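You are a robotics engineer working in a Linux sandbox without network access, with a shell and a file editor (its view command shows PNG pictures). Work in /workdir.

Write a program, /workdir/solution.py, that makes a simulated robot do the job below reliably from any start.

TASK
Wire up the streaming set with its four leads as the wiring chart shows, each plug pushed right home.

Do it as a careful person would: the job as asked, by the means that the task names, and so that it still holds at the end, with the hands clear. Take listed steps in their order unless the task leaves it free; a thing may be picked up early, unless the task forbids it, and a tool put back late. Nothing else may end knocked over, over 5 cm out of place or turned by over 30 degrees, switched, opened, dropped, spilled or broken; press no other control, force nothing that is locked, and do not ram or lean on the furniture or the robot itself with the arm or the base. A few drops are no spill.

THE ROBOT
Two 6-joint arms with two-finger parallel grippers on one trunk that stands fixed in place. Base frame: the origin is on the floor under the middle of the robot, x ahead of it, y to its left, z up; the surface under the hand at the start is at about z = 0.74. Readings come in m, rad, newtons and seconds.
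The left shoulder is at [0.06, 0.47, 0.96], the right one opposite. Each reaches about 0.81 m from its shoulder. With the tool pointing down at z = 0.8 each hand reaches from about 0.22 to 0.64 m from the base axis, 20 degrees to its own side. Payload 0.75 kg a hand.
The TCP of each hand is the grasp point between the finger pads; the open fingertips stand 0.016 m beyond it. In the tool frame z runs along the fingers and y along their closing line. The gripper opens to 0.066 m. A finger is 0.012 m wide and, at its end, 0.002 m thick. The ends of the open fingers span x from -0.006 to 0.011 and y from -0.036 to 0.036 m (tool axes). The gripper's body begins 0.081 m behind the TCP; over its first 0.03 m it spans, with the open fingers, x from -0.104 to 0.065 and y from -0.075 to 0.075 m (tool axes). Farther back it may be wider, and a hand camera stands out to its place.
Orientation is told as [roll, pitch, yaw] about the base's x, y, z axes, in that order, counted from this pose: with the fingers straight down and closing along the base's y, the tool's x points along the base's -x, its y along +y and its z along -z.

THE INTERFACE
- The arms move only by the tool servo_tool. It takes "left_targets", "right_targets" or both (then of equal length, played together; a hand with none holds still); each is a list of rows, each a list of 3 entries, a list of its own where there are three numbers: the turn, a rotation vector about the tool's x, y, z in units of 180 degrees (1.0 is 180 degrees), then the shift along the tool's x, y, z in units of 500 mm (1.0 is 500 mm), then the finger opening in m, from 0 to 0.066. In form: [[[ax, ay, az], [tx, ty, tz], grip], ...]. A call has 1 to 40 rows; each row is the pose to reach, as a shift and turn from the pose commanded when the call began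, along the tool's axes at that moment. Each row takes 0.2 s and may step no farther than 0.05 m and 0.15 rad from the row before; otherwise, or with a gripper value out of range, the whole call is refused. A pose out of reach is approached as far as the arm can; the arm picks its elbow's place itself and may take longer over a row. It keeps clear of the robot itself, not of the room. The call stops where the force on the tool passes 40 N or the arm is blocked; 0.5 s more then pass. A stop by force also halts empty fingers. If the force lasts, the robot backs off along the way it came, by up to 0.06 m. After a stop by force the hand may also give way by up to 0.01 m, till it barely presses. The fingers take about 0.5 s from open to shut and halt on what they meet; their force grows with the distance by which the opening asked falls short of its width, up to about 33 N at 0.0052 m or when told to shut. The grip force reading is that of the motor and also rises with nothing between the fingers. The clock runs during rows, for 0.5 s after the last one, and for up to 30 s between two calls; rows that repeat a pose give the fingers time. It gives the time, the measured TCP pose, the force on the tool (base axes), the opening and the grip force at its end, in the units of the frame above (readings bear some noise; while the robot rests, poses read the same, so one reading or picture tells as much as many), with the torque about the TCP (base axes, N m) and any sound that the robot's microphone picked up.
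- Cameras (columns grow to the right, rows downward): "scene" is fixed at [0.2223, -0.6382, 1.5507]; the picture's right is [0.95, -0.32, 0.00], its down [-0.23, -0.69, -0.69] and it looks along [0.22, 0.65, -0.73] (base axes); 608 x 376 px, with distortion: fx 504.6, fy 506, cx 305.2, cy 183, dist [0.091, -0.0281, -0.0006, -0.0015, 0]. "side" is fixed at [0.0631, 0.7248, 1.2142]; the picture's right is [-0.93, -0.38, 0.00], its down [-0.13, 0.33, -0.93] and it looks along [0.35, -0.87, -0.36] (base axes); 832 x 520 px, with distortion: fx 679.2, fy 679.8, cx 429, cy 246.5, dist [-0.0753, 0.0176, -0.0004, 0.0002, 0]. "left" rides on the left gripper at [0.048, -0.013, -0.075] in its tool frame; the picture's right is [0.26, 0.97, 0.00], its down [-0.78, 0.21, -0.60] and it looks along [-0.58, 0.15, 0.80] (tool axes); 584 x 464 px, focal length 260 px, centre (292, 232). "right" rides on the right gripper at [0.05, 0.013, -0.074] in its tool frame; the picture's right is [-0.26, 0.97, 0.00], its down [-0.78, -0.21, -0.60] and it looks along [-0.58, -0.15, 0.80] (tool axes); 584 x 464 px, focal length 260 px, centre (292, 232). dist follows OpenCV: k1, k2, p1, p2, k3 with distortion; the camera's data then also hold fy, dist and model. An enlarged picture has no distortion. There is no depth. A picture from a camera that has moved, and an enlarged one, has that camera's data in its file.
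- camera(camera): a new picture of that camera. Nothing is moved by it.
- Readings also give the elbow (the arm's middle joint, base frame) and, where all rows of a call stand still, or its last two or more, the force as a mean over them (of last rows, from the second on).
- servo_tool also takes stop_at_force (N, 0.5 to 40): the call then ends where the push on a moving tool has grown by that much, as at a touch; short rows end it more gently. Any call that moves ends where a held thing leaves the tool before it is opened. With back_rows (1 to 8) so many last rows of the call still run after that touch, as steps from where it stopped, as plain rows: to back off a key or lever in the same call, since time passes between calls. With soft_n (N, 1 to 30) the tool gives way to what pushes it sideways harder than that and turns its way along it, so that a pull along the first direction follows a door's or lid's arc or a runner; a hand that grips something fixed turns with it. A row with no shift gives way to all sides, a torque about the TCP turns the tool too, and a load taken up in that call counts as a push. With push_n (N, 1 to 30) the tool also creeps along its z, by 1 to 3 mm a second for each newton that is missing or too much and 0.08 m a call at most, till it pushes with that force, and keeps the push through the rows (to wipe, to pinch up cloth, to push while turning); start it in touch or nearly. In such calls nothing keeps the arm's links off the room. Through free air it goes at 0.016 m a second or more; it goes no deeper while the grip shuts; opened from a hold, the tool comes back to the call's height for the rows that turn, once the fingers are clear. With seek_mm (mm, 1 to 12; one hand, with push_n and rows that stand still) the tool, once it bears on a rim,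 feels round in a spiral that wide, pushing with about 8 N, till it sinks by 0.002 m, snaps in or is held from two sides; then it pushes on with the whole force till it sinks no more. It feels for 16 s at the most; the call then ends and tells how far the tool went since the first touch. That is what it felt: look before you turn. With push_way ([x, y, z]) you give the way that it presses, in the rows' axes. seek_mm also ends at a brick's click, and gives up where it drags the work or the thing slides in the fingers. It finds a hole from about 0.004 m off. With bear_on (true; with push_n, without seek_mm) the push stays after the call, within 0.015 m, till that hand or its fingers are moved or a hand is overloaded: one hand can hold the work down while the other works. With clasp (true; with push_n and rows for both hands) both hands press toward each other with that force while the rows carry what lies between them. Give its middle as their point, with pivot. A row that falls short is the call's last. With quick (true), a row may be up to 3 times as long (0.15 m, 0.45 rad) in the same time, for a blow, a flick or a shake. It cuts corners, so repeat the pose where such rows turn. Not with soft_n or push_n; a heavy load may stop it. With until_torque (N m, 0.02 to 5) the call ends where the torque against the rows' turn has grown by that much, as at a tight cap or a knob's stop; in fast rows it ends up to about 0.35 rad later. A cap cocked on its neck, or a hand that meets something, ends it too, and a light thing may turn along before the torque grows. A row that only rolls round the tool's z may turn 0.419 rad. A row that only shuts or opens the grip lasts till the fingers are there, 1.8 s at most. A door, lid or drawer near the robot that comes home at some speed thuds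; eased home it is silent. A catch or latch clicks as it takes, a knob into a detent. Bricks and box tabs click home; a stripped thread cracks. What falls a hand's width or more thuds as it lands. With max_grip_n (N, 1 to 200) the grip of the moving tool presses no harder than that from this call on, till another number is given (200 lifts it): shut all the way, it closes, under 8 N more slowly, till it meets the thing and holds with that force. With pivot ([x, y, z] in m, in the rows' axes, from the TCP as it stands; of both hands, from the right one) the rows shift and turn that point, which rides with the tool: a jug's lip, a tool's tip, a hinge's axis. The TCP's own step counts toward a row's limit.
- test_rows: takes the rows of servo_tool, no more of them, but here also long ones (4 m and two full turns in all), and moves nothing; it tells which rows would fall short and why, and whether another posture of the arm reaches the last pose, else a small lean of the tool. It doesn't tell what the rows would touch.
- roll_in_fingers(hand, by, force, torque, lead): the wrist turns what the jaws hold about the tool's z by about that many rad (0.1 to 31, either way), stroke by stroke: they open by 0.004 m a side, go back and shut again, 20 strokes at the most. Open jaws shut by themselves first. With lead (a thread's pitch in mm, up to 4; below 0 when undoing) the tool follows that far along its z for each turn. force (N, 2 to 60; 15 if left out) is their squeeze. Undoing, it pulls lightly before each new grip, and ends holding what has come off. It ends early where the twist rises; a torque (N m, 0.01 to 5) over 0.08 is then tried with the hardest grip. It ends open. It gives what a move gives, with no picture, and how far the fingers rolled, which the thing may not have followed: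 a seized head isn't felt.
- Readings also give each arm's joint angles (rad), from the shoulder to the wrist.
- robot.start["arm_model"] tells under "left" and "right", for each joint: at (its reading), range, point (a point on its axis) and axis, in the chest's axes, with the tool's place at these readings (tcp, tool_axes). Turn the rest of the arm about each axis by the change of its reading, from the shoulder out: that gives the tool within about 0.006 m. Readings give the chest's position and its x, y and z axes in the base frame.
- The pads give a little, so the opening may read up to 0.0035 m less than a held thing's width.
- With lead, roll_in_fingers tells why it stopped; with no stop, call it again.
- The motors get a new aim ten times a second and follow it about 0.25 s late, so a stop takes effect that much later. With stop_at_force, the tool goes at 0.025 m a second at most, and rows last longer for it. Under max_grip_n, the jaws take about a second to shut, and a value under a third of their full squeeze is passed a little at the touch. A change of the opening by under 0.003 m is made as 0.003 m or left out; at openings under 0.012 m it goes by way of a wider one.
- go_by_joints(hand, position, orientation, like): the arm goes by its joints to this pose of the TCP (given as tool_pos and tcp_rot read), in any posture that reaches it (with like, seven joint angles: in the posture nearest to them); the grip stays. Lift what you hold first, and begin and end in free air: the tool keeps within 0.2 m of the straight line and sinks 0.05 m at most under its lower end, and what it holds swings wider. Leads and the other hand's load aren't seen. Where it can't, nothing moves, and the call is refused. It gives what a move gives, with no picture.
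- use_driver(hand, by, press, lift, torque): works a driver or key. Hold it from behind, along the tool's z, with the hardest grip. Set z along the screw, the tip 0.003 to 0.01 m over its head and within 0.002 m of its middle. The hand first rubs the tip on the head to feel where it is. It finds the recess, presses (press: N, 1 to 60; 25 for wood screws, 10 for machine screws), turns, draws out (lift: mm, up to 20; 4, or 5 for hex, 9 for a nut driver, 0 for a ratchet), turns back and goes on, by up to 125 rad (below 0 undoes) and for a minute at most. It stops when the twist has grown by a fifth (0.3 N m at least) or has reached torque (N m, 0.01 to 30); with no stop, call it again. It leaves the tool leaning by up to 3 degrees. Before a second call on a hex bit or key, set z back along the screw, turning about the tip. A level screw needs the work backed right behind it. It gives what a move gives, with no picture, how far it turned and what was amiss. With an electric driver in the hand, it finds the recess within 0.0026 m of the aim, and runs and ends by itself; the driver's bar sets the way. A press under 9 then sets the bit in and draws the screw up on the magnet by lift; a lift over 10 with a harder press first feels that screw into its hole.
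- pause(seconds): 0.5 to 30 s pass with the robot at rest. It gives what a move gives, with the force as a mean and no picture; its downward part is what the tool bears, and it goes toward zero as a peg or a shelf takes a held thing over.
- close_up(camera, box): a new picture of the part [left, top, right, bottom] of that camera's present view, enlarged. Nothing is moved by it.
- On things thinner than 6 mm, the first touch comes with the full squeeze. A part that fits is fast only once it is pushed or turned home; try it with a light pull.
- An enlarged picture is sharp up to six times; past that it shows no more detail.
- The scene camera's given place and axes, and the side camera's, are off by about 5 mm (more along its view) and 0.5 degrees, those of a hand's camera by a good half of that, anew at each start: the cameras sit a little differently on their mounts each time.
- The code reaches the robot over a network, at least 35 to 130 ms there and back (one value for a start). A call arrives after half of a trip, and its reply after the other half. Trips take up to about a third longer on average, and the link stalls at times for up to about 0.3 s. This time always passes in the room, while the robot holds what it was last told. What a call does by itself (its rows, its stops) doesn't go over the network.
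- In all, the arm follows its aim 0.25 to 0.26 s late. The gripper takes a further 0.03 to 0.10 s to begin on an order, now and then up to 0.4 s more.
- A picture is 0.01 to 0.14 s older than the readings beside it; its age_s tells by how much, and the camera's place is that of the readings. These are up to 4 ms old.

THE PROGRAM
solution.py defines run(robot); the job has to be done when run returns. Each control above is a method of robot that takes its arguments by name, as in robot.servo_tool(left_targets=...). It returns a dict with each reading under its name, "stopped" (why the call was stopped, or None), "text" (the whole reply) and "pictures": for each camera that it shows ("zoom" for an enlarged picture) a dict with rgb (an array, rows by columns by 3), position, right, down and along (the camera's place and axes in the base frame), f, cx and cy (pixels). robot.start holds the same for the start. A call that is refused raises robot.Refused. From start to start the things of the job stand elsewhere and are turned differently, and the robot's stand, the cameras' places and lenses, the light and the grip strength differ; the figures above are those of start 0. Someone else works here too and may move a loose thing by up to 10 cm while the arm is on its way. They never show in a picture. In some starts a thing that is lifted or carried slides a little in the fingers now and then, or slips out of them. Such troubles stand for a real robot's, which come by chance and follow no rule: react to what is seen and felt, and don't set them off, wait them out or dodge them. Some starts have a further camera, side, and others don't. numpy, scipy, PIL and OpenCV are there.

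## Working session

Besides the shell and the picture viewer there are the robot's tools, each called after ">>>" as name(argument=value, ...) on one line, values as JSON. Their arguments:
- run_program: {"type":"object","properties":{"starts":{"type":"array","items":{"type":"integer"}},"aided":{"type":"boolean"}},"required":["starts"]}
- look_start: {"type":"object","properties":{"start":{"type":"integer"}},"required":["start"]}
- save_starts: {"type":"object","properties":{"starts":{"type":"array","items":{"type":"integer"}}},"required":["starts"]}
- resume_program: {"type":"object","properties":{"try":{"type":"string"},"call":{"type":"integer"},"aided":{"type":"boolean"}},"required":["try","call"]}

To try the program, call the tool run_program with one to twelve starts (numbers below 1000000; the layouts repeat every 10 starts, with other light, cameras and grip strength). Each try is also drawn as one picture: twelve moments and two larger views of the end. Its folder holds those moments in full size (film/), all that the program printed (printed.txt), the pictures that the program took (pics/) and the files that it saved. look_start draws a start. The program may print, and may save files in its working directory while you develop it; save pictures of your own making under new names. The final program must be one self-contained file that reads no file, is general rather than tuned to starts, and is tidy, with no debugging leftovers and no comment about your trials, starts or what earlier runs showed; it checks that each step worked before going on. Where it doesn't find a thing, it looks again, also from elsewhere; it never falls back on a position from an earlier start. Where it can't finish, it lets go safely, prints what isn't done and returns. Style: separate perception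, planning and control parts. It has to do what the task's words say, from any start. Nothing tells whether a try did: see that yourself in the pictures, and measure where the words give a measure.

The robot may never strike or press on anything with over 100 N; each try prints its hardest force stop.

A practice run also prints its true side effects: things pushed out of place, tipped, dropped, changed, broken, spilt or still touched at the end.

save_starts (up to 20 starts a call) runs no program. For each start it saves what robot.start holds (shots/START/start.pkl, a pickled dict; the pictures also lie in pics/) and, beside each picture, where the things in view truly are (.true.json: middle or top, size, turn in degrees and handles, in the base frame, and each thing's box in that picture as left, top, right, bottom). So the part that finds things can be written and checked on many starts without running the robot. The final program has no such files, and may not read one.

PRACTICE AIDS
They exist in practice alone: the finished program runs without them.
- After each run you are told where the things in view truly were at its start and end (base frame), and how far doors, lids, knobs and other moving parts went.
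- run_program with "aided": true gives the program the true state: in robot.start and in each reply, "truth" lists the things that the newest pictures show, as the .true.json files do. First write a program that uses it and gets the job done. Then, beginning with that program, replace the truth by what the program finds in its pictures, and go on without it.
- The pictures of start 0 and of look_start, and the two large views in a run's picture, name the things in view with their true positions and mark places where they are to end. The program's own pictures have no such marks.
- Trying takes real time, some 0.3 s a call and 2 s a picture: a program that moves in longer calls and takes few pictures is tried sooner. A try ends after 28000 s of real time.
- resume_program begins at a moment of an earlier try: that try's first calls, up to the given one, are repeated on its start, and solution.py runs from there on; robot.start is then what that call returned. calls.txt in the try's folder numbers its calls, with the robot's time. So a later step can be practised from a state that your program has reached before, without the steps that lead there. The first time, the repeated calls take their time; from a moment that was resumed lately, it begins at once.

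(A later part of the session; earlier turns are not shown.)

```bash
cd /workdir; python jobs.py 026 | cut -c1-1500; grep -c snap runs/026_start144/notes.txt; grep -E 'ENTER|snap|STANDOFF' runs/026_start144/notes.txt | cut -c1-110 | head -40; grep -h SHIFT runs/026*/notes.txt; grep -h -m3 'locate' runs/026*/notes.txt | cut -c1-100
```

```text
026_start140 110:TANGLED 114:v(-101,134,5)L58/40>MOVE[-84,151] 133:v(-101,151,3)L23/27>csVIDEO 171:u(-80,-106,15)R22/27>caUSB 209:u(-70,-154,-18)R22/27>coUSB 247:n(-57,0,-12)R21/27>coNET 292:s(-109,29,-49)R18/12>coLINE 300:s(-102,17,-42)R22/27>coLINE 338:v(-106,93,-56)L33/22>MOVE[-110,68] 356:n(-41,52,43)R21/27>MOVE[-62,110] 383:n(-74,106,46)L21/27>csNET 423:s(-173,21,99)R22/27>caSOUND 428:s(-183,14,103)R22/27>caSOUND 442:!the sound plug sits badly in the fingers 451:v(-120,67,-70)L23/27>caIN out34 487:s(-150,-1,61)R21/22>caSOUND 526:NONE 551:NONE
026_start141 108:TANGLED 115:s(-100,-79,8)R22/27>caSOUND 155:u(-83,-215,-11)R22/27>caUSB 192:s(-71,-146,-18)R19/17>coLINE again 253:u(-104,-280,-49)R21/22>coUSB 291:n(-103,43,5)R21/27>coNET 331:n(-108,97,6)R21/27>csNET 371:v(-100,149,5)R23/27>caIN 409:v(-132,270,22)L23/27>csVIDEO 448:NONE 473:NONE
026_start142 95:TANGLED 156:s(-103,-106,-18)R22/27>coLINE 255:n(-90,35,7)L51/27>MOVE[-86,61] out35 333:u(-94,-145,2)R73/27>MOVE[-85,-120] out69 344:!the fingers did not get round the usb pl 405:n(-102,59,11)L21/27>csNET 504:u(-106,-166,-19)R53/27>MOVE[-85,-107] 570:u(-106,-165,-18)R53/27>MOVE[-110,-107] out64 583:!the fingers did not get round the usb pl 644:n(-110,-18,-79)L21/27>MOVE[-112,-36] 710:n(-110,-18,-78)L69/17>MOVE[-62,-66] out78 720:!the fingers did not close on the network 784:v(-129,217,-11^-26:-12)L23/27>csVIDEO 850:n(-109,-18,-76)L30/27>MOVE[-112,-36] 917:n(-109,-19,-76)L20/22>MOVE[-87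,-66] 996:n(-97,-60,-62)R19/17>coNET 1094:s(-106,15,59)R22/27>caSOUND 1161:s(-106,15,59)R51/22>MOVE[-62,-9] 1230:v(-128,228,-14)L24/32>csVIDEO 1295:u(-108,-167,-10)R53/27>MOVE[-85,-181] out60 1374:s(-104,8,63)R22/27>caSOUND 1441:s(-104,8,63)R51/22>MOVE[-137,66] 1508:s(-104,8,62)R61/22>MOVE[-137,66] 1577:s(-100,6,67)R71/22>MOVE[-137,66] out66 1656:v(-128,228,-14)L24/32>csVIDEO 1721:s(-172,69,74)R22/27>caSOUND 1820:u(-99,-175,-6)R53/27>MOVE[-85,-256] 1887:u(-99,-175,-6)R63/27>MOVE[-85,-256] out59 1909:!the force on the tool passed its limit a 1910:!the force on the tool passed its limit a 1911:!the force on the tool passed its limit a 1912:!the force on the tool passed its limit a 1913:!40 N 1913:!the force on the tool passed its limit a 1914:!40 N 1914:!the force on the tool passed its limit a 1915:!40 N 1915:!the force on the tool passed its limit a 1916:!40 N 1916:!the force on t
026_start143 108:TANGLED 169:u(-89,-214,-9)R22/27>coUSB 234:v(-86,112,-23)L23/27>csVIDEO 333:u(-89,-214,-10)R22/27>coUSB 398:n(-87,57,3)L21/27>csNET 499:u(-89,-214,-10)R22/27>coUSB 564:v(-56,240,4)L23/27>caIN 663:u(-89,-214,-9)R22/27>coUSB 728:s(-59,-155,-12)R22/27>coLINE again 779:!the fingers did not get round the sound  again 877:n(-54,-29,-22)L51/27>MOVE[-61,-3] 955:n(-67,-7,-19)R21/27>coNET 1062:s(-80,-52,34)R22/27>caSOUND 1160:u(-93,-210,-31)R22/27>coUSB 1226:u(-93,-210,-31)R22/27>coUSB 1292:u(-93,-210,-31)R22/27>coUSB 1358:u(-93,-210,-31)R22/27>coUSB 1424:u(-93,-210,-31)R22/27>coUSB 1490:u(-93,-210,-31)R22/27>coUSB 1556:u(-93,-210,-31)R22/27>coUSB 1622:u(-93,-210,-31)R22/27>coUSB 1688:u(-93,-210,-31)R22/27>coUSB 1754:u(-93,-210,-31)R22/27>coUSB 1820:u(-93,-210,-31)R22/27>coUSB 1886:u(-93,-210,-31)R22/27>coUSB 1952:u(-93,-211,-31)R22/27>coUSB 2018:u(-93,-210,-31)R22/27>coUSB 2084:u(-93,-210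,-31)R22/27>coUSB 2150:u(-93,-210,-31)R22/27>coUSB 2216:u(-93,-211,-31)R22/27>coUSB 2282:u(-93,-210,-31)R22/27>coUSB 2348:u(-93,-210,-31)R22/27>coUSB 2414:u(-93,-210,-31)R22/27>coUSB 2480:u(-93,-210,-31)R22/27>coUSB 2546:u(-93,-210,-31)R22/27>coUSB 2612:u(-93,-210,-31)R22/27>coUSB 2678:u(-93,-210,-31)R22/27>coUSB 2744:u(-93,-210,-31)R22/27>coUSB 2810:u(-93,-210,-31)R22/27>coUSB 2876:u(-93,-210,-31)R22/27>coUSB 2942:u(-93,-210,-31)R22/27>coUSB 3008:u(-93,-210,-31)R22/27>coUSB 3074:u(-93,-210,-31)R22/27>coUSB 3140:u(-93,-210,-31)R22/27>coUSB 3206:u(-93,-210,-31)R22/27>coUSB 3272:u(-93,-
026_start144 107:TANGLED 168:u(-125,-72,13)R22/27>caUSB 267:n(-91,-18,0)L51/27>MOVE[-111,-30] 272:n(-90,-18,1)L61/27>MOVE[-86,45] 340:s(-98,-205,-40)R22/27>coLINE 346:u(-87,-198,-21)R22/27>coUSB 411:u(-87,-198,159)R18/12>coUSB 478:s(-99,-189,-31)R53/27>MOVE[-86,-154] 544:v(-112,149,-15)L23/27>caIN 643:n(-91,-18,1)L51/27>MOVE[-111,-30] 649:v(-87,241,38)L23/27>csVIDEO WD 706:n(-90,-18,1)L51/27>MOVE[-136,-15] 711:n(-90,-18,1)L61/27>MOVE[-86,90] 731:u(-87,-198,-20)R22/27>coUSB 796:s(-89,5,21)R22/27>caSOUND 863:s(-89,5,21)R21/22>caSOUND 926:u(-87,-199,-21)R22/27>coUSB 991:n(-99,-60,-4)R21/27>coNET 1058:n(-99,-60,-4)R51/27>MOVE[-61,-120] out61 1079:n(-73,-116,-3)R21/27>coNET 1118:u(-86,-200,-24)R22/27>coUSB 1126:u(-87,-199,-26)R22/27>coUSB 1132:n(-116,19,36)L21/27>csNET out10 1173:u(-87,-200,-25)R22/27>coUSB 1182:u(-87,-199,-27)R22/27>coUSB 1190:s(-99,-197,-45^-32:1)R22/27>coLINE 1195:u(-87,-200,-25)R22/27>coUSB 1201:s(-100,-196,-44^-31:-3)R35/40>MOVE[-86,-246] 1206:s(-99,-197,-44^-32:-3)R63/27>MOVE[-86,-246] out44 1223:u(-86,-199,-31)R22/27>coUSB 1263:s(-102,-243,-48)R22/27>coLINE 1267:s(-66,-268,-63)R22/27>coLINE again 1335:NONE again again 1401:!the fingers did not get round the usb pl again 1437:NONE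 1462:NONE
026_start145 106:TANGLED 167:s(-136,-70,31)R22/27>caSOUND 266:u(-87,-226,16)R20/17>caUSB 365:s(-106,-155,-76)R22/27>coLINE 467:v(-100,163,-9)L23/27>csVIDEO 533:u(-65,-276,-48)R22/27>coUSB 631:v(-100,164,-9)L23/27>csVIDEO 697:n(-109,13,22)L21/27>csNET 764:n(-95,6,1)L61/27>MOVE[-86,60] 830:v(-100,163,-9)L65/27>MOVE[-84,149] out68 909:v(-92,169,21)L23/27>csVIDEO 919:!the fingers did not get round the video  980:n(-95,6,2)R21/27>coNET 1045:v(-94,139,-20)L55/27>MOVE[-59,117] 1111:n(-95,5,1)R21/27>coNET 1176:v(-94,139,-20)L65/27>MOVE[-59,117] out71 1254:n(-95,6,0)L61/27>MOVE[-111,60] 1320:n(-109,13,21)R21/27>coNET 1386:v(-76,111,-26)L56/32>MOVE[-84,86] out65 1464:n(-95,6,1)R21/27>coNET 1529:v(-98,81,-29)L55/27>MOVE[-60,56] out63 1607:n(-95,6,1)R21/27>coNET 1672:v(-75,52,-30)L56/32>MOVE[-84,26] out63 1750:n(-96,-3,-6)R21/27>coNET 1816:v(-91,51,24)L22/22>caIN 1882:n(-95,-3,-6)R21/27>coNET 1935:v(-90,52,25)L16/-0>MOVE[-134,63] 1955:v(-146,60,14)L23/27>csVIDEO 1993:v(-167,19,-63)L23/27>caIN 1999:v(-167,47,-102)L23/27>caIN 2034:NONE 2036:n(-32,-141,25)R70/22>MOVE[-111,3] out72 2054:n(-157,33,104)L17/12>csNET out10 2094:NONE 2119:NONE
026_start146 107:TANGLED 116:s(-90,-71,28)R53/27>MOVE[-86,-101] 135:s(-114,-67,27)R22/27>caSOUND 176:s(-99,-105,16)R22/27>coLINE again 240:u(-128,-154,10)R22/27>caUSB 244:n(-97,6,-4)R21/27>coNET 284:u(-74,-241,-40)R25/40>MOVE[-61,-185] 303:u(-72,-181,-19)R22/27>caUSB 340:u(-106,-261,-36)R22/27>coUSB 344:u(-92,-273,-38)R22/27>coUSB 382:n(-93,61,-4)L21/27>csNET 423:v(-100,145,-8)L23/27>caIN 461:v(-57,185,-16)L23/27>csVIDEO 499:NONE again 551:NONE 576:NONE
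026_start147 109:TANGLED 135:v(-73,259,21)L23/27>csVIDEO 174:n(-119,79,-32)L51/27>MOVE[-112,101] 191:n(-120,101,-17)L21/27>csNET 229:s(-75,-119,0)R73/27>MOVE[-60,-165] 295:u(-66,-260,-20)R22/27>coUSB 395:s(-77,-106,6)R63/27>MOVE[-60,-134] 462:s(-60,-114,17)R22/27>coLINE 468:s(-76,-105,4)R73/27>MOVE[-60,-44] 502:v(-101,31,-43)L23/27>caIN 541:s(-61,-114,17)R53/27>MOVE[-60,-43] 559:s(-66,-100,-10)R63/27>MOVE[-60,-121] 564:s(-65,-100,-10)R66/40>MOVE[-60,-121] 581:s(-107,-47,42)R22/27>caSOUND 620:u(-81,-105,13)R53/27>MOVE[-110,-88] 624:s(-51,-116,-49)R22/27>coLINE again 693:u(-31,-76,1)R25/40>MOVE[-60,-90] 712:u(-72,-95,1^-38:29)R22/27>caUSB 752:n(-112,-10,-51)R21/27>coNET 801:NONE 826:NONE
026_start148 113:TANGLED 174:u(-79,-173,-20)R22/27>coUSB 275:n(-128,57,-4)L21/27>csNET 373:s(-131,-72,-44)R22/27>coLINE 439:v(-61,230,15)L23/27>csVIDEO 504:s(-131,-72,-44)L63/27>MOVE[-61,-95] out70 583:s(-72,-49,25)R22/27>caSOUND 649:v(-61,231,16)L23/27>csVIDEO 714:s(-84,-109,-40)R22/27>coLINE again 841:v(-61,231,16)L23/27>csVIDEO 906:s(-89,-65,70)R22/27>caSOUND 972:v(-61,231,16)L23/27>csVIDEO 1037:u(-56,-30,57)R22/27>caUSB out7 1137:v(-61,230,16)L23/27>csVIDEO 1202:s(-100,-72,74)R22/27>caSOUND 1246:n(-25,5,-20)R21/27>coNET 1285:!40 N again 1318:v(-61,230,17)L24/32>caIN 1384:v(-61,229,16)L23/27>csVIDEO 1450:NONE 1530:v(-61,229,16)L23/27>csVIDEO 1596:v(-61,229,16)L23/27>csVIDEO 1662:NONE
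026_start149 106:TANGLED 167:s(-69,9,5)L53/27>MOVE[-60,-14] out46 247:u(-123,-130,19)R22/27>coUSB 312:n(-74,71,-14)L21/27>csNET 413:s(-75,-20,2)R22/27>caSOUND 512:s(-77,-103,-10)R22/27>coLINE again 567:!the fingers did not get round the sound  again 660:u(-123,-125,20)R22/27>caUSB 726:n(-50,17,-9)R21/27>coNET 830:v(-74,172,41)L75/27>MOVE[-60,231] out65 908:u(-124,-129,22)R22/27>coUSB 973:v(-83,212,28)L16/-0>MOVE[-60,184] 1053:u(-124,-130,22)R22/27>coUSB 1118:v(-72,181,16)L23/27>caIN 1217:u(-124,-129,21)R22/27>coUSB 1282:v(-138,180,77)L23/27>csVIDEO 1382:u(-124,-129,21)R22/27>coUSB 1447:u(-123,-125,21)R22/27>caUSB 1513:u(-123,-125,20)R22/27>caUSB 1579:u(-126,-132,2)R22/27>coUSB 1646:u(-126,-132,2)R51/17>MOVE[-60,-165] out18 1725:NONE 1805:NONE
8
[178 225s]  ENTER capture USB
[200 243s]    >> ['heard: snap']
[206 248s]  STANDOFF capture USB -0.5 0.85 [ 0.5 -0.2 -0.1  0.9  1.6  0. ]
[554 675s]  ENTER capture IN
[576 693s]    >> ['heard: snap']
[582 698s]  STANDOFF capture IN -0.4 0.97 [ 0.4  0.2 -0.1  0.3  1.3 -0. ]
[659 794s]  ENTER console VIDEO
[700 827s]    >> ['heard: snap']
[706 832s]  STANDOFF console VIDEO -0.3 1.0 [ 0.3  0.3 -0.2 -0.2  0.8 -0.4]
[874 1038s]  ENTER capture SOUND
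[896 1056s]    >> ['heard: snap']
[902 1060s]  STANDOFF capture SOUND -0.7 0.97 [ 0.7 -0.1 -0.4  0.2  2.6  0.4]
[1089 1294s]  ENTER computer NET
[1112 1311s]    >> ['heard: snap']
[1118 1316s]  STANDOFF computer NET -0.3 0.87 [ 0.3 -0.1 -0.1  1.   0.9  0.7]
[1143 1350s]  ENTER console NET
[1167 1368s]    >> ['heard: snap']
[1173 1373s]  STANDOFF console NET -0.6 0.98 [ 0.6 -0.1 -0.   0.3  0.8  0.5]
[1235 1454s]  ENTER computer USB
[1257 1472s]    >> ['heard: snap']
[1263 1477s]  STANDOFF computer USB -0.7 0.86 [ 0.7 -0.  -0.4  0.6  2.8  0.1]
[1278 1494s]  ENTER computer LINE
[1310 1520s]  STANDOFF computer LINE 6.6 0.99 [-6.6  0.4 -0.8  0.8  0.5 -2.4]
[1329 1536s]    >> ['heard: snap']
[1335 1541s]  STANDOFF computer LINE -0.6 1.0 [ 0.6 -0.  -0.5  0.5  1.9 -0. ]
[1338 1542s]  STANDOFF computer LINE -0.7 0.99 [ 0.7 -0.1 -0.5  0.3  2.1 -0.1]
[1341 1544s]  STANDOFF computer USB -0.6 0.87 [ 0.6  0.1 -0.2  0.6  1.8 -0.1]
[1344 1545s]  STANDOFF computer NET -0.3 0.93 [ 0.3 -0.1 -0.2  1.   0.5 -0.2]
[1347 1547s]  STANDOFF capture USB 0.7 0.87 [-0.7 -0.1  0.1  0.3 -2.7 -0. ]
[1350 1548s]  STANDOFF capture SOUND -0.3 0.97 [ 0.3 -0.  -0.3  0.5  1.5  0.1]
[1353 1550s]  STANDOFF capture IN -0.0 0.88 [ 0.   0.1 -0.   0.3  0.8 -0.3]
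[1357 1557s]  STANDOFF console VIDEO -0.2 0.95 [ 0.2  0.3 -0.3 -0.   0.8 -0. ]
[1360 1558s]  STANDOFF console NET -0.3 1.0 [ 0.3 -0.1 -0.1  0.5  0.8  0.6]
[1394 1590s]  STANDOFF capture USB 0.1 0.87 [-0.1  0.2  0.1 -1.  -1.3 -0. ]
[1404 1600s]  STANDOFF capture USB 0.2 0.87 [-0.2  0.2  0.1 -1.2 -1.4 -0.1]
[1437 1627s]  STANDOFF capture USB -0.1 0.86 [ 0.1  0.2  0.  -1.8 -0.3 -0. ]
[1440 1628s]  STANDOFF capture USB -0.1 0.85 [ 0.1  0.2 -0.  -1.7 -0.4 -0. ]
[1443 1630s]  STANDOFF capture SOUND -0.4 0.97 [ 0.4 -0.1 -0.3  0.   1.4  0.1]
[1446 1632s]  STANDOFF capture IN 0.0 0.88 [-0.   0.1  0.   0.4  1.  -0.3]
[1449 1634s]  STANDOFF computer NET -0.4 0.88 [ 0.4 -0.  -0.1  0.9  0.3 -0.2]
[0 0s] SHIFT [ 10.8 -98.1   3.5]
[0 0s] SHIFT [-2.6 42.8 -1.3]
[0 0s] SHIFT [ 20.9 -49.2   2.4]
[0 0s] SHIFT [ -23.8 -114.3   -3.2]
[0 0s] SHIFT [21.4 90.1 -3.1]
[0 0s] SHIFT [-31.3   2.6   6. ]
[0 0s] SHIFT [ -2.4 -20.    9.8]
[0 0s] SHIFT [ 30.7 -29.6 -13. ]
[0 0s] SHIFT [27.1 73.5  2.4]
[0 0s] SHIFT [ 12.6 -34.    6.7]
[3 4s]   locate True ('find', 0.96, 351) [ 16.9 -71.7   2.5   2.4   0.3  -3. ]
[5 8s]   locate True (0.99, 187) [ 0.2  1.   0.3  0.1  0.1 -0.1]
[7 10s]   locate True (0.99, 167) [-0.2  0.2 -0.  -0.   0.1 -0. ]
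[3 4s]   locate True ('find', 0.94, 183) [ -3.6 163.8  -1.2  -3.3   1.5   3.9]
[5 7s]   locate True (1.0, 75) [-0.3  0.7 -0.5  0.   0.2 -0.1]
[7 9s]   locate True (1.0, 20) [-0.1  0.6 -0.2  0.1 -0.1  0.1]
[3 5s]   locate True ('find', 0.97, 353) [ 25.5 -74.2   1.4   2.8   0.2  -3.6]
[5 8s]   locate True (0.99, 206) [ 0.6  0.1 -0.   0.1  0.  -0.1]
[7 11s]   locate True (1.0, 170) [1.  0.8 0.7 0.1 0.1 0.3]
[3 6s]   locate True ('find', 0.98, 355) [-25.1 -93.7  -0.9  -2.    1.3  -0.6]
[5 9s]   locate True (1.0, 207) [-0.3  0.3 -0.3  0.1  0.  -0.2]
[7 12s]   locate True (1.0, 183) [-2.1 -0.  -0.4 -0.  -0.  -0.2]
[3 4s]   locate True ('find', 0.95, 184) [ 27.4 120.2  -4.   -1.3   2.2   5.3]
[5 7s]   locate True (1.0, 80) [-0.2 -0.2 -0.6  0.2  0.2 -0.2]
[7 9s]   locate True (1.0, 40) [-1.   0.5 -0.1  0.   0.1  0. ]
[3 4s]   locate True ('find', 0.96, 299) [-22.8  25.    8.9   1.4  -1.9  -0.4]
[5 7s]   locate True (1.0, 133) [-2.   1.  -0.7  0.2  0.5 -0.2]
[7 9s]   locate True (0.98, 144) [-0.1  0.1 -0.   0.1  0.1 -0.1]
[3 4s]   locate True ('find', 0.95, 319) [-1.2 -5.5 12.7 -0.5 -2.5 -0.6]
[5 7s]   locate True (1.0, 153) [-1.1  1.9  0.   0.1  0.3 -0. ]
[7 10s]   locate True (0.97, 154) [-0.2  0.3  0.1  0.1  0.2 -0.1]
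[3 4s]   locate True ('find', 0.97, 304) [ 34.4 -10.4 -12.2   0.6  -1.5  -1.9]
[5 7s]   locate True (1.0, 192) [ 0.1  0.3 -0.   0.1  0.2 -0.1]
[7 9s]   locate True (1.0, 110) [-1.   0.6  0.   0.   0.2  0. ]
[3 3s]   locate True ('find', 0.95, 216) [28.8 98.5  1.9 -0.6  2.  -0.5]
[5 6s]   locate True (0.99, 136) [ 1.6  2.3 -0.1  0.2 -0.   0.1]
[7 9s]   locate True (1.0, 40) [-1.4  0.7 -0.5  0.2 -0.  -0. ]
[3 4s]   locate True ('find', 0.95, 308) [ 13.1 -13.3   7.9  -2.5   0.4   3.2]
[5 7s]   locate True (1.0, 158) [-0.7  0.5 -0.6  0.1  0.1 -0.2]
[7 9s]   locate True (0.99, 122) [-0.1  0.   0.4 -0.1  0.1  0.1]
```

```bash
cd /workdir; wc -l src/*.py; cat src/d_control.py
```

```text
  287 src/a_base.py
  467 src/b_vision.py
  244 src/c_plan.py
  609 src/d_control.py
 1607 total


# ======================================================================================================
# Control
# ======================================================================================================

class Setback(Exception):
    """A step did not work, and the plan has to be made anew."""


class Surprise(Exception):
    """A plug does not lie as the plan took it to."""


class Arm:
    """An arm as its motors read it. Its joints are springs with friction: each trails its aim by some play."""

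    PLAY = np.array([5.3, 12.5, 8.2, 1.7, 1.3, 4.5]) * 1e-3
    STIFFNESS = np.array([85.0, 100.0, 200.0, 42.0, 45.0, 10.0])

    def __init__(self, robot, side):
        self.robot, self.side = robot, side
        self.chain = Kinematics(robot.start, side)
        self.grip = WIDE_OPEN
        self.lead = np.zeros(6)
        self.read(robot.start)
        self.mount = inv(camera_pose(robot.start["pictures"][side])) @ self.pose

    def read(self, reply):
        self.reply = reply
        self.gap = reply[self.side + "_finger_gap"]
        self.joints = np.array(reply[self.side + "_joint angles"])[self.chain.used]
        self.arrive(frame(reply[self.side + "_tool_pos"], *reply[self.side + "_tcp_rot"]) @ FINGERS_DOWN)

    def arrive(self, pose):
        self.pose = pose
        self.joints = self.chain.solve(pose, self.joints)[0]

    def play(self, aims):
        """Give the motors these aims, one to a row, with more rows between those that lie far apart."""
        fine = [self.joints + self.lead]
        for aim in aims:
            count = steps_between(self.chain.forward(fine[-1])[0], self.chain.forward(aim)[0], 0.042, 0.125)
            fine.extend(np.linspace(fine[-1], aim, count + 1)[1:])
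        for first in range(1, len(fine), 40):
            some = fine[first:first + 40]
            start = inv(self.chain.forward(self.joints + self.lead)[0])
            steps = [untwist(start @ self.chain.forward(aim)[0]) for aim in some]
            rows = [[(step[3:] / np.pi).tolist(), (step[:3] / 0.5).tolist(), self.grip] for step in steps]
            reply = self.robot.servo_tool(**{self.side + "_targets": rows})
            self.read(reply)
            self.lead = np.zeros(6) if reply["stopped"] else some[-1] - self.joints
            if reply["stopped"]:
                break
        return reply

    def follow(self, path):
        """Move through these joint angles and come to rest at the last."""
        aims, before, lead = [], self.joints, np.clip(self.lead, -self.PLAY, self.PLAY)
        for joints in path:
            moved = abs(joints - before) > 0.7e-3
            lead = np.where(moved, np.sign(joints - before) * self.PLAY, lead)
            before = np.where(moved, joints, before)
            aims.append(joints + lead)
        reply = self.play(aims + aims[-1:])
        if not reply["stopped"]:
            self.lead = lead
        return reply

    def ramp(self, aim, rows):
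        """Bring the motors' aim evenly to this one."""
        return self.play([*np.linspace(self.joints + self.lead, aim, rows + 1)[1:], aim])

    def picture(self, box=None):
        reply = self.robot.close_up(camera=self.side, box=box) if box else self.robot.camera(camera=self.side)
        picture = reply["pictures"]["zoom" if box else self.side]
        self.arrive(camera_pose(picture) @ self.mount)
        return picture


class Hand:
    """An arm with its camera, moved and read in the set's frame."""

    TRAVEL_HEIGHT = 0.042

    def __init__(self, robot, side):
        self.arm = Arm(robot, side)
        self.side = 1 if side == "left" else -1
        self.lens = robot.start["pictures"][side]
        self.mount = self.arm.mount
        self.cast = colour_cast(self.lens)
        self.calibration = Calibration(self.arm.chain)
        self.active = True
        self.eases = {}

    @property
    def pose(self):
        return self.calibration.pose(self.arm.joints)

    @property
    def camera(self):
        """The set's pose in the camera."""
        return self.mount @ inv(self.pose)

    def ease(self, pose):
        """How easily the hand takes this pose; 1 is just enough."""
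        key = np.round(pose, 4).tobytes()
        if key not in self.eases:
            bearing = np.arctan2(0.47 - self.side * pose[1, 3], 0.4)
            usual = np.array([bearing, 0.7, 1.5, -0.5 * self.side, 0.8, bearing])
            joints, reached = self.calibration.solve(pose, usual)
            self.eases[key] = self.arm.chain.ease(joints) if reached else -1.0
        return self.eases[key]

    def go(self, *poses, stride=0.03):
        """Move along straight lines through these poses."""
        path, start = [self.arm.joints], self.pose
        for end in poses:
            for share in np.linspace(0, 1, steps_between(start, end, stride, 0.1) + 1)[1:]:
                joints, reached = self.calibration.solve(between(start, end, share), path[-1])
                path += [joints] * reached
            start = end
        if not reached:
            raise Setback(f"a pose is out of the {self.arm.side} hand's reach")
        self.active = True
        stopped = self.arm.follow(path[1:])["stopped"]
        if stopped:
            raise Setback(stopped.split(": ")[-1].split(";")[0])

    def travel(self, pose, *onward, stride=0.03):
        """Go up, across and down, so as to pass over the plugs and cords."""
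        ends = [shifted(p, z=self.TRAVEL_HEIGHT - p[2, 3]) for p in (self.pose, pose) if p[2, 3] < self.TRAVEL_HEIGHT]
        self.go(*ends, pose, *onward, stride=stride)

    def nudge(self, shift, force=0.0, point=(0, 0, 0), rows=2):
        """Shift the motors' aim, and add to it what bears straight toward the set with this force at this point."""
        arm = self.arm
        aim = arm.joints + arm.lead
        turn = arm.pose[:3, :3] @ self.pose[:3, :3].T
        aim = arm.chain.solve(shifted(arm.chain.forward(aim)[0], *turn @ shift), aim)[0]
        slopes = self.calibration.model(arm.joints)[1][:, 6:12]
        torques = force * slopes.T @ np.r_[1, 0, 0, np.cross(point, [1, 0, 0])]
        return arm.ramp(aim + torques / Arm.STIFFNESS, rows)

        self.arm.grip = float(min(opening, WIDE_OPEN))
        self.arm.play([self.arm.joints + self.arm.lead])

    def relax(self):
        self.arm.ramp(self.arm.joints, 3)

    def let_go(self):
        """Stop pressing, open the fingers a little and draw them back."""
        self.relax()
        self.set_grip(self.arm.gap + 12 * MM)
        self.go(backed(self.pose, max(0.03, 0.02 - self.pose[2, 3])), stride=0.01)

    def park(self):
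        if self.active:
            self.travel(self.calibration.from_base(hand_at(0.32, 0.33 * self.side, 0.98)))
            self.active = False

    def look(self, at=None, zoom=1):
        """A view through the camera, enlarged round a point of the set's frame if one is given."""
        box = None
        if at is not None:
            size, (x, y, depth) = np.array(self.lens["rgb"].shape[1::-1]), apply(self.camera, at)
            middle = np.array([x, y]) / depth * self.lens["f"] + [self.lens["cx"], self.lens["cy"]]
            middle = np.clip(middle, size / zoom / 2, size - size / zoom / 2)
            box = [int(edge) for edge in np.r_[middle - size / zoom / 2, middle + size / zoom / 2]]
        view = View(self.arm.picture(box), self.cast)
        view.hidden = view.paint(finger_hulls(self.arm.gap), self.mount, 2 + zoom)
        return view

    def locate(self, view, search=False):
        """Correct the hand's pose by the set in this view, and tell whether the set was seen well."""
        guess, cov = self.camera, self.calibration.doubt(self.arm.joints)
        fit = fit_set(view, guess, guess, cov)
        if search and fit.share < 0.8:
            fit = find_set(view, guess, cov)
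        if fit.share < 0.7 or fit.count < (100 if not self.calibration.sightings else 20):
            return False
        self.calibration.learn(self.arm.joints, inv(fit.pose) @ self.mount, fit.information)
        return True


class Hold:
    """A plug in a hand's fingers, with its pose in the tool's frame."""

    def __init__(self, hand, kind, held, width):
        self.hand, self.kind, self.held, self.width = hand, kind, held, width
        self.put_backs = 0

    @property
    def pose(self):
        return self.hand.pose @ self.held

    @property
    def lost(self):
        return not -2.5 * MM < self.hand.arm.gap - self.width < 1.5 * MM

    def carrying(self, pose):
        """The hand's pose that gives the plug this one."""
        return pose @ inv(self.held)

    @property
    def pinch(self):
        """The point of the plug's axis, in its own frame, that lies between the finger ends."""
        return apply(inv(self.held), [0, 0, FINGER_TIP - 4 * MM]) * [1, 0, 0]

    def measure(self):
        """See how the plug sits in the fingers now."""
        if self.lost:
            raise Setback(f"the {self.kind} plug is not between the fingers")
        view = self.hand.look(apply(self.pose, [-12 * MM, 0, 0]), 3)
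        fit = find_held_plug(view, self.kind, self.hand.mount @ self.held)
        if fit.share < 0.5:
            raise Setback(f"the {self.kind} plug is not seen between the fingers")
        self.held = inv(self.hand.mount) @ fit.pose


class Insertion:
    """A held plug on its way into a socket, aimed at a point that may lie a little aside from the mouth's middle."""

    LEAD = 1.5 * MM
    MOST_FORCE = 22.0

    def __init__(self, hold, socket, aside=(0.0, 0.0)):
        self.hold, self.hand = hold, hold.hand
        self.tongue = KINDS[hold.kind].tongue
        self.mouth = seat_of(socket)[:3, 3] + (0, *aside)
        self.snapped = False

    def offset(self, point):
        """Where a point of the plug is, counted from the mouth."""
        return apply(self.hold.pose, point) - self.mouth

    @property
    def tip(self):
        return self.offset([self.tongue, 0, 0])

    def before(self, distance):
        """The hand's pose with the tongue so far before the mouth."""
        return self.hold.carrying(frame(self.mouth - (self.tongue + distance, 0, 0)))

    def line_up(self):
        """Creep up to the mouth in ever shorter steps, so that each joint keeps sliding the same way."""
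        self.hand.go(self.before(11 * MM), stride=4 * MM)
        for step in range(7):
            if self.tip[0] > -0.9 * MM and (step > 4 or np.linalg.norm(self.tip[1:]) < 0.7 * MM):
                break
            self.hand.nudge(-self.tip * [0.5 if step == 0 else 0.6, 0.7, 0.7])
            if step == 0:
                self.hold.measure()

    def press(self, aimed=0.0):
        """Bear on the plug along its axis, harder where it sticks, till it snaps home or will go no farther.

        The motors' aim, so far at the given depth, is kept just ahead of the plug and the fingers are kept on
        its axis, as it jams under a sideways load. Tells whether the plug is in far enough to be let go.
        """
        force, gained, overshoot, pinch = 0.0, 0.0, 0.0, self.hold.pinch
        while overshoot < 6 * MM:
            depth, start = self.tip[0], self.hand.pose[0, 3]
            more = min(1.5 if gained > MM else 3.5, self.MOST_FORCE - force)
            overshoot += 2 * MM * (more == 0)
            onward = max(min(depth + self.LEAD, self.tongue + MM) + overshoot - aimed, 0)
            astray = self.tip[1:] if depth < 1.6 * MM else self.offset(self.hold.pinch)[1:]
            sideways = -0.7 * (astray - np.clip(astray, -0.3 * MM, 0.3 * MM))
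            reply = self.hand.nudge([onward, *sideways], more, self.mouth)
            force, aimed, gained = force + more, aimed + onward, self.hand.pose[0, 3] - start
            self.snapped = "snap" in reply["text"]
            if self.snapped or self.hold.lost:
                return self.snapped or depth > 3 * MM
            self.hold.measure()
            on_rim = self.tip[0] < min(0.2 * MM * (force - 6.5), 1.6 * MM)
            slid = self.hold.pinch[0] - pinch[0] > 3 * MM
            bottomed = force == self.MOST_FORCE and self.tip[0] > self.tongue + 0.5 * MM
            if reply["stopped"] or on_rim or slid or bottomed:
                break
        return self.tip[0] > 3 * MM and np.linalg.norm(self.tip[1:]) < 2.5 * MM

    def withdraw(self):
        self.hand.relax()
        self.hand.go(shifted(self.hand.pose, x=-6 * MM), self.before(0.02), stride=4 * MM)


class Wiring:
    """The job as a whole."""

    AIMS = np.array([(0, 0), (0, 0), (0, -1.2), (1.2, 0), (-1.2, 0), (0, 1.2)]) * MM
    LOOKOUTS = [  # x and z in the set's frame, the pitch, and how far to the hand's own side of the robot's middle
        (-0.13, 0.16, 0, (0.05, 0.2)),
        (-0.20, 0.16, 0, (0.0, 0.12, 0.3)),
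        (-0.13, 0.07, 25, (0.0, 0.08, 0.16, 0.28)),
        (-0.28, 0.16, 0, (0.05, 0.2)),
        (-0.11, 0.12, 0, (0.0, 0.12, 0.34)),
    ]

    def __init__(self, robot):
        self.robot = robot
        self.hands = [Hand(robot, side) for side in ("left", "right")]
        self.bench = Bench()
        self.doubtful = set()
        self.hold = None
        self.checked = True
        self.patience = 200

    def use(self, hand):
        for other in self.hands:
            if other is not hand:
                other.park()

    def look(self, hand, at=None, zoom=1):
        """A view in which the plugs that are in their sockets count as hidden."""
        view = hand.look(at, zoom)
        for socket in self.bench.stand_offs:
            seated = view.paint(HULLS[socket.kind], hand.camera @ seat_of(socket), 3 * zoom)
            view.hidden |= seated & ~view.foreign[socket.kind]
        return view

    # ---- Finding the set and the plugs ----

    def calibrate(self, hand):
        self.use(hand)
        for x, y, z in ((0.36, 0.05, 0.97), (0.33, 0.15, 1.0), (0.36, -0.03, 0.94), (0.39, 0.1, 0.92)):
            hand.travel(hand.calibration.from_base(hand_at(x, y * hand.side, z, 27 * DEG)))
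            picture = hand.arm.picture()
            view = View(picture, hand.cast)
            fingers = fit_fingers(view, hand.arm.gap, hand.mount)
            hand.mount = fingers.pose if fingers.share > 0.6 else hand.mount
            view.hidden = view.paint(finger_hulls(hand.arm.gap), hand.mount, 3)
            if fingers.share > 0.6 and hand.locate(view, search=True):
                break
        else:
            raise Setback("the set was not found")
        for y, pitch, yaw in ((0.03, 25, -15), (0.14, 20, -25), (0.10, 27, 15)):
            pose = hand.calibration.from_base(hand_at(0.38, y * hand.side, 0.87, pitch * DEG, yaw * hand.side * DEG))
            hand.travel(pose)
            self.observe(hand, search=True)

    def observe(self, hand, search=False):
        """Look, and bring the list of loose plugs up to date."""
        view = self.look(hand)
        hand.locate(view, search)
        found = find_plugs(view, hand.camera, self.bench.loose)
        unseen = [old for old in self.bench.loose if not in_full_view(view, hand.camera, old)]
        self.bench.list_loose(found + [old._replace(share=0.9 * old.share) for old in unseen])
        return view

    def search(self):
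        """Look over the table from one place after another, till no plug is missing."""
        for x, z, pitch, ys in self.LOOKOUTS:
            for hand in sorted(self.hands, key=lambda hand: not hand.active):
                poses = [hand.calibration.from_base(hand_at(0.35, y * hand.side, 0.9, pitch * DEG)) for y in ys]
                for pose in sorted(poses, key=lambda pose: abs(pose[1, 3] - hand.pose[1, 3])):
                    pose = shifted(pose, x=x - pose[0, 3], z=z - pose[2, 3])
                    if self.bench.missing and hand.ease(pose) > 1:
                        self.use(hand)
                        hand.arm.grip = WIDE_OPEN
                        hand.travel(pose)
                        self.observe(hand)

    def inspect(self):
        """Look at one of the doubtful sockets: is a plug in it, and is it home?"""
        def effort(choice):
            hand, socket = choice
            strain = max(2 - hand.ease(viewpoint(hand, socket)), 0)
            return abs(hand.pose[1, 3] - socket.y) + (not hand.active) + 10 * strain

        hand, socket = min(itertools.product(self.hands, self.doubtful), key=effort)
        self.use(hand)
        hand.arm.grip = WIDE_OPEN
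        shifts = (0, 0, 0), (-0.025, 0.015 * hand.side, 0), (0.02, 0, 0.02)
        distance = None
        for pose in (shifted(viewpoint(hand, socket), *shift) for shift in shifts):
            if distance is None and hand.ease(pose) > 1:
                hand.travel(pose)
                hand.locate(hand.look())
                distance = stand_off(hand.look((-0.015, socket.y, 0), 3), hand.camera, socket)
        self.doubtful.remove(socket)
        if distance is None:
            self.bench.stand_offs.pop(socket, None)
            self.bench.snapped.discard(socket)
        else:
            self.bench.stand_offs[socket] = distance

    # ---- Taking a plug and laying it down ----

    def close_on(self, plug, grasp, leeway=2.5 * MM):
        hand, goal = grasp.hand, plug.pose @ grasp.pose
        self.checked = False
        self.bench.surveys.clear()
        self.bench.surprises.clear()
        for near, hopeless in ((1, 5), (1, 3), (1.5, 2), (2, 2)):
            hand.go(goal, stride=5 * MM)
            error = (abs(hand.pose - goal)[:3, 3] / (2.5 * MM, leeway, 1.2 * MM)).max()
            if error < near:
                break
            if error >= hopeless:
                hand.go(backed(hand.pose, 0.04), stride=0.01)
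                raise Setback(f"the fingers did not get round the {plug.kind} plug")
        held = inv(hand.pose) @ plug.pose
        held[1, 3] = 0
        self.hold = Hold(hand, plug.kind, held, grasp.width)
        hand.set_grip(0.0)
        if self.hold.lost or hand.arm.gap > grasp.width + 0.3 * MM:
            raise Setback(f"the fingers did not close on the {plug.kind} plug alone")

    def survey(self, plug, grasp):
        """Look at a loose plug from above and along the fingers. Gives it as it lies now, with the cords round it."""
        hand, sights = grasp.hand, []
        hand.arm.grip = WIDE_OPEN
        for steeply in (True, False):
            pose = overlook(hand, plug) if steeply else None
            hand.travel(backed(plug.pose @ grasp.pose, 0.06) if pose is None else pose)
            sights.append((self.observe(hand), hand.camera))
            seen = next((other for other in self.bench.loose if same_plug(plug, other)), None)
            plug = seen or plug
            if ease_of_taking(hand, plug, grasp.pose, NO_CORDS) < 0.7:
                raise Surprise
        if seen is None:
            raise Surprise
        plug = self.look_closely(hand, plug, ANYHOW)
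        self.bench.surveys.append((plug, find_cords(sights, plug)))
        return plug

    def look_closely(self, hand, plug, deviations):
        seen = fit_loose_plug(self.look(hand, middle_of(plug), 2.5), hand.camera, plug.kind, plug.pose, deviations)
        self.bench.loose = self.bench.others(plug)
        if seen.share < 0.55:
            raise Surprise
        self.bench.loose.append(seen)
        return seen

    def take(self, plug, grasp):
        """Take a loose plug, draw it out from under any cord and lift it.

        If cords have barred one plan after another, the fingers have to push past them.
        """
        hand, bench = grasp.hand, self.bench
        self.use(hand)
        plug = self.survey(plug, grasp)
        cords = bench.cords_round(plug)
        if not still_suits(grasp, plug, cords if bench.surprises[plug.kind] < 5 else NO_CORDS):
            raise Surprise
        hand.arm.grip = grasp.opening
        hand.go(backed(plug.pose @ grasp.pose, 0.02), stride=0.01)
        plug = self.look_closely(hand, plug, AT_REST)
        bench.loose = bench.others(plug)
        bench.fumbles[plug.kind] += 1
        self.close_on(plug, grasp)
        bench.fumbles[plug.kind] = 0
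        raised = shifted(hand.pose, *way_out(plug, grasp.pose, cords) + (0, 0, 0.012))
        hand.go(shifted(hand.pose, z=4 * MM), shifted(raised, z=-8 * MM), raised, backed(raised, 0.02), stride=0.01)

    def lay_down(self, place):
        hold, hand = self.hold, self.hold.hand
        pose = hold.carrying(place)
        lowest = apply(pose, FINGER_POINTS)[:, 2].min()
        pose = shifted(pose, z=max(TABLE + MM - lowest, 0.5 * MM))
        hand.travel(backed(pose, 0.03), stride=0.02)
        hand.go(pose, stride=6 * MM)
        self.hold = None
        hand.let_go()
        self.bench.used_spots.append(middle_of(Plug(hold.kind, place, 1))[:2])
        hand.arm.grip = WIDE_OPEN
        hand.travel(backed(pose, 0.07))
        self.observe(hand)

    def put_back(self):
        """Get a hand free again after a setback."""
        hold, hand = self.hold, self.hold.hand
        hold.put_backs += 1
        if hand.arm.gap > 3 * MM and hold.pose[2, 3] > TABLE + 0.015 and hold.put_backs < 3:
            hand.relax()
            hand.go(shifted(hand.pose, x=min(0, -0.04 - hold.pose[0, 3])), stride=6 * MM)
            spots = free_places(Plug(hold.kind, hold.pose, 1), self.bench)
            places = (lying(hold.kind, *spot, 0) for spot in spots)
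            place = next((place for place in places if hand.ease(hold.carrying(place)) > 1), None)
            if place is not None:
                return self.lay_down(place)
        self.hold = None
        hand.let_go()

    # ---- Plugging in ----

    def plug_in(self, socket):
        """Put the held plug into this socket, if need be feeling for its mouth a little to each side."""
        hold, hand = self.hold, self.hold.hand

        def check_hold():
            hold.measure()
            if not fit_to_push(hand, socket, hold.held):
                raise Setback(f"the {socket.kind} plug sits badly in the fingers")

        check_hold()
        hand.travel(*(Insertion(hold, socket).before(distance) for distance in (0.032, 0.02)), stride=0.02)
        for aside in self.AIMS:
            insertion = Insertion(hold, socket, aside)
            hand.locate(self.look(hand))
            check_hold()
            self.doubtful.add(socket)
            insertion.line_up()
            if insertion.press():
                return self.leave(socket, insertion)
            insertion.withdraw()
            self.doubtful.discard(socket)
        raise Setback(f"the {socket.kind} plug does not find its way in")

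    def push_again(self, socket):
        """Take a new, deeper hold of a plug that is in its socket but not home, and push it in."""
        plug = plug_in_seat(socket, self.bench.stand_offs[socket])
        self.bench.pushes[socket] += 1
        self.bench.snapped.discard(socket)
        grasp = grasp_for(self.hands, plug, socket, Obstacles())
        if grasp is None:
            raise Setback(f"the plug in {socket.name} is out of reach")
        hand, grasp = grasp.hand, grasp._replace(pose=shifted(grasp.pose, z=-4 * MM))
        self.use(hand)
        hand.arm.grip = grasp.opening
        hand.travel(backed(plug.pose @ grasp.pose, 0.045))
        hand.locate(self.look(hand))
        hand.go(backed(plug.pose @ grasp.pose, 0.02), stride=0.01)
        self.doubtful.add(socket)
        self.close_on(plug, grasp, 1.0 * MM)
        self.hold.measure()
        insertion = Insertion(self.hold, socket)
        aimed = insertion.tip[0] + insertion.LEAD
        hand.go(shifted(hand.pose, x=insertion.LEAD))
        insertion.press(aimed)
        self.leave(socket, insertion)

    def leave(self, socket, insertion):
        if insertion.snapped:
            self.bench.snapped.add(socket)
        self.hold = None
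        insertion.hand.let_go()

    # ---- The job ----

    def carry_out(self, job):
        try:
            self.take(job.plug, job.grasp)
            if job.place is None:
                self.plug_in(job.socket)
            else:
                self.lay_down(job.place)
        except Surprise:
            self.bench.surprises[job.plug.kind] += 1
        except Setback:
            self.bench.setbacks[job.socket] += 1
            raise

    def step(self):
        """Do the next thing that needs doing, and tell whether there was any."""
        raw = [hand for hand in self.hands if len(hand.calibration.sightings) < 3]
        if self.hold:
            self.put_back()
        elif raw:
            self.calibrate(raw[0])
        elif self.doubtful:
            self.inspect()
        elif self.bench.short:
            self.push_again(self.bench.short[0])
        elif job := self.next_job():
            self.carry_out(job)
        elif not self.checked:
            self.checked = True
            self.doubtful.update(self.bench.stand_offs)
        else:
            return False
        return True

    def next_job(self):
        """The next job. If there seems to be none, first the cords are looked at anew, and then the plugs."""
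        self.search()
        job = plan_job(self.hands, self.bench)
        if job is None and self.bench.surveys:
            self.bench.surveys.clear()
            job = plan_job(self.hands, self.bench)
        if job is None and self.bench.loose:
            self.bench.loose.clear()
            self.search()
            job = plan_job(self.hands, self.bench)
        return job

    def attempt(self, action):
        """Run an action, and tell whether there may be more to do."""
        try:
            return action()
        except (Setback, self.robot.Refused, ValueError, cv2.error) as setback:
            print(f"Setback: {setback}.")
            self.patience -= 4
            return True

    def work(self):
        while self.patience > 0 and self.attempt(self.step):
            self.patience -= 1
        while self.hold:
            self.attempt(self.put_back)
        for hand in self.hands:
            self.attempt(hand.park)
        undone = [socket.name for socket in SOCKETS if socket.wired and not self.bench.is_home(socket)]
        print("Not plugged home: " + ", ".join(undone) + "." if undone else "All eight plugs are home.")


def run(robot):
    Wiring(robot).work()
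```

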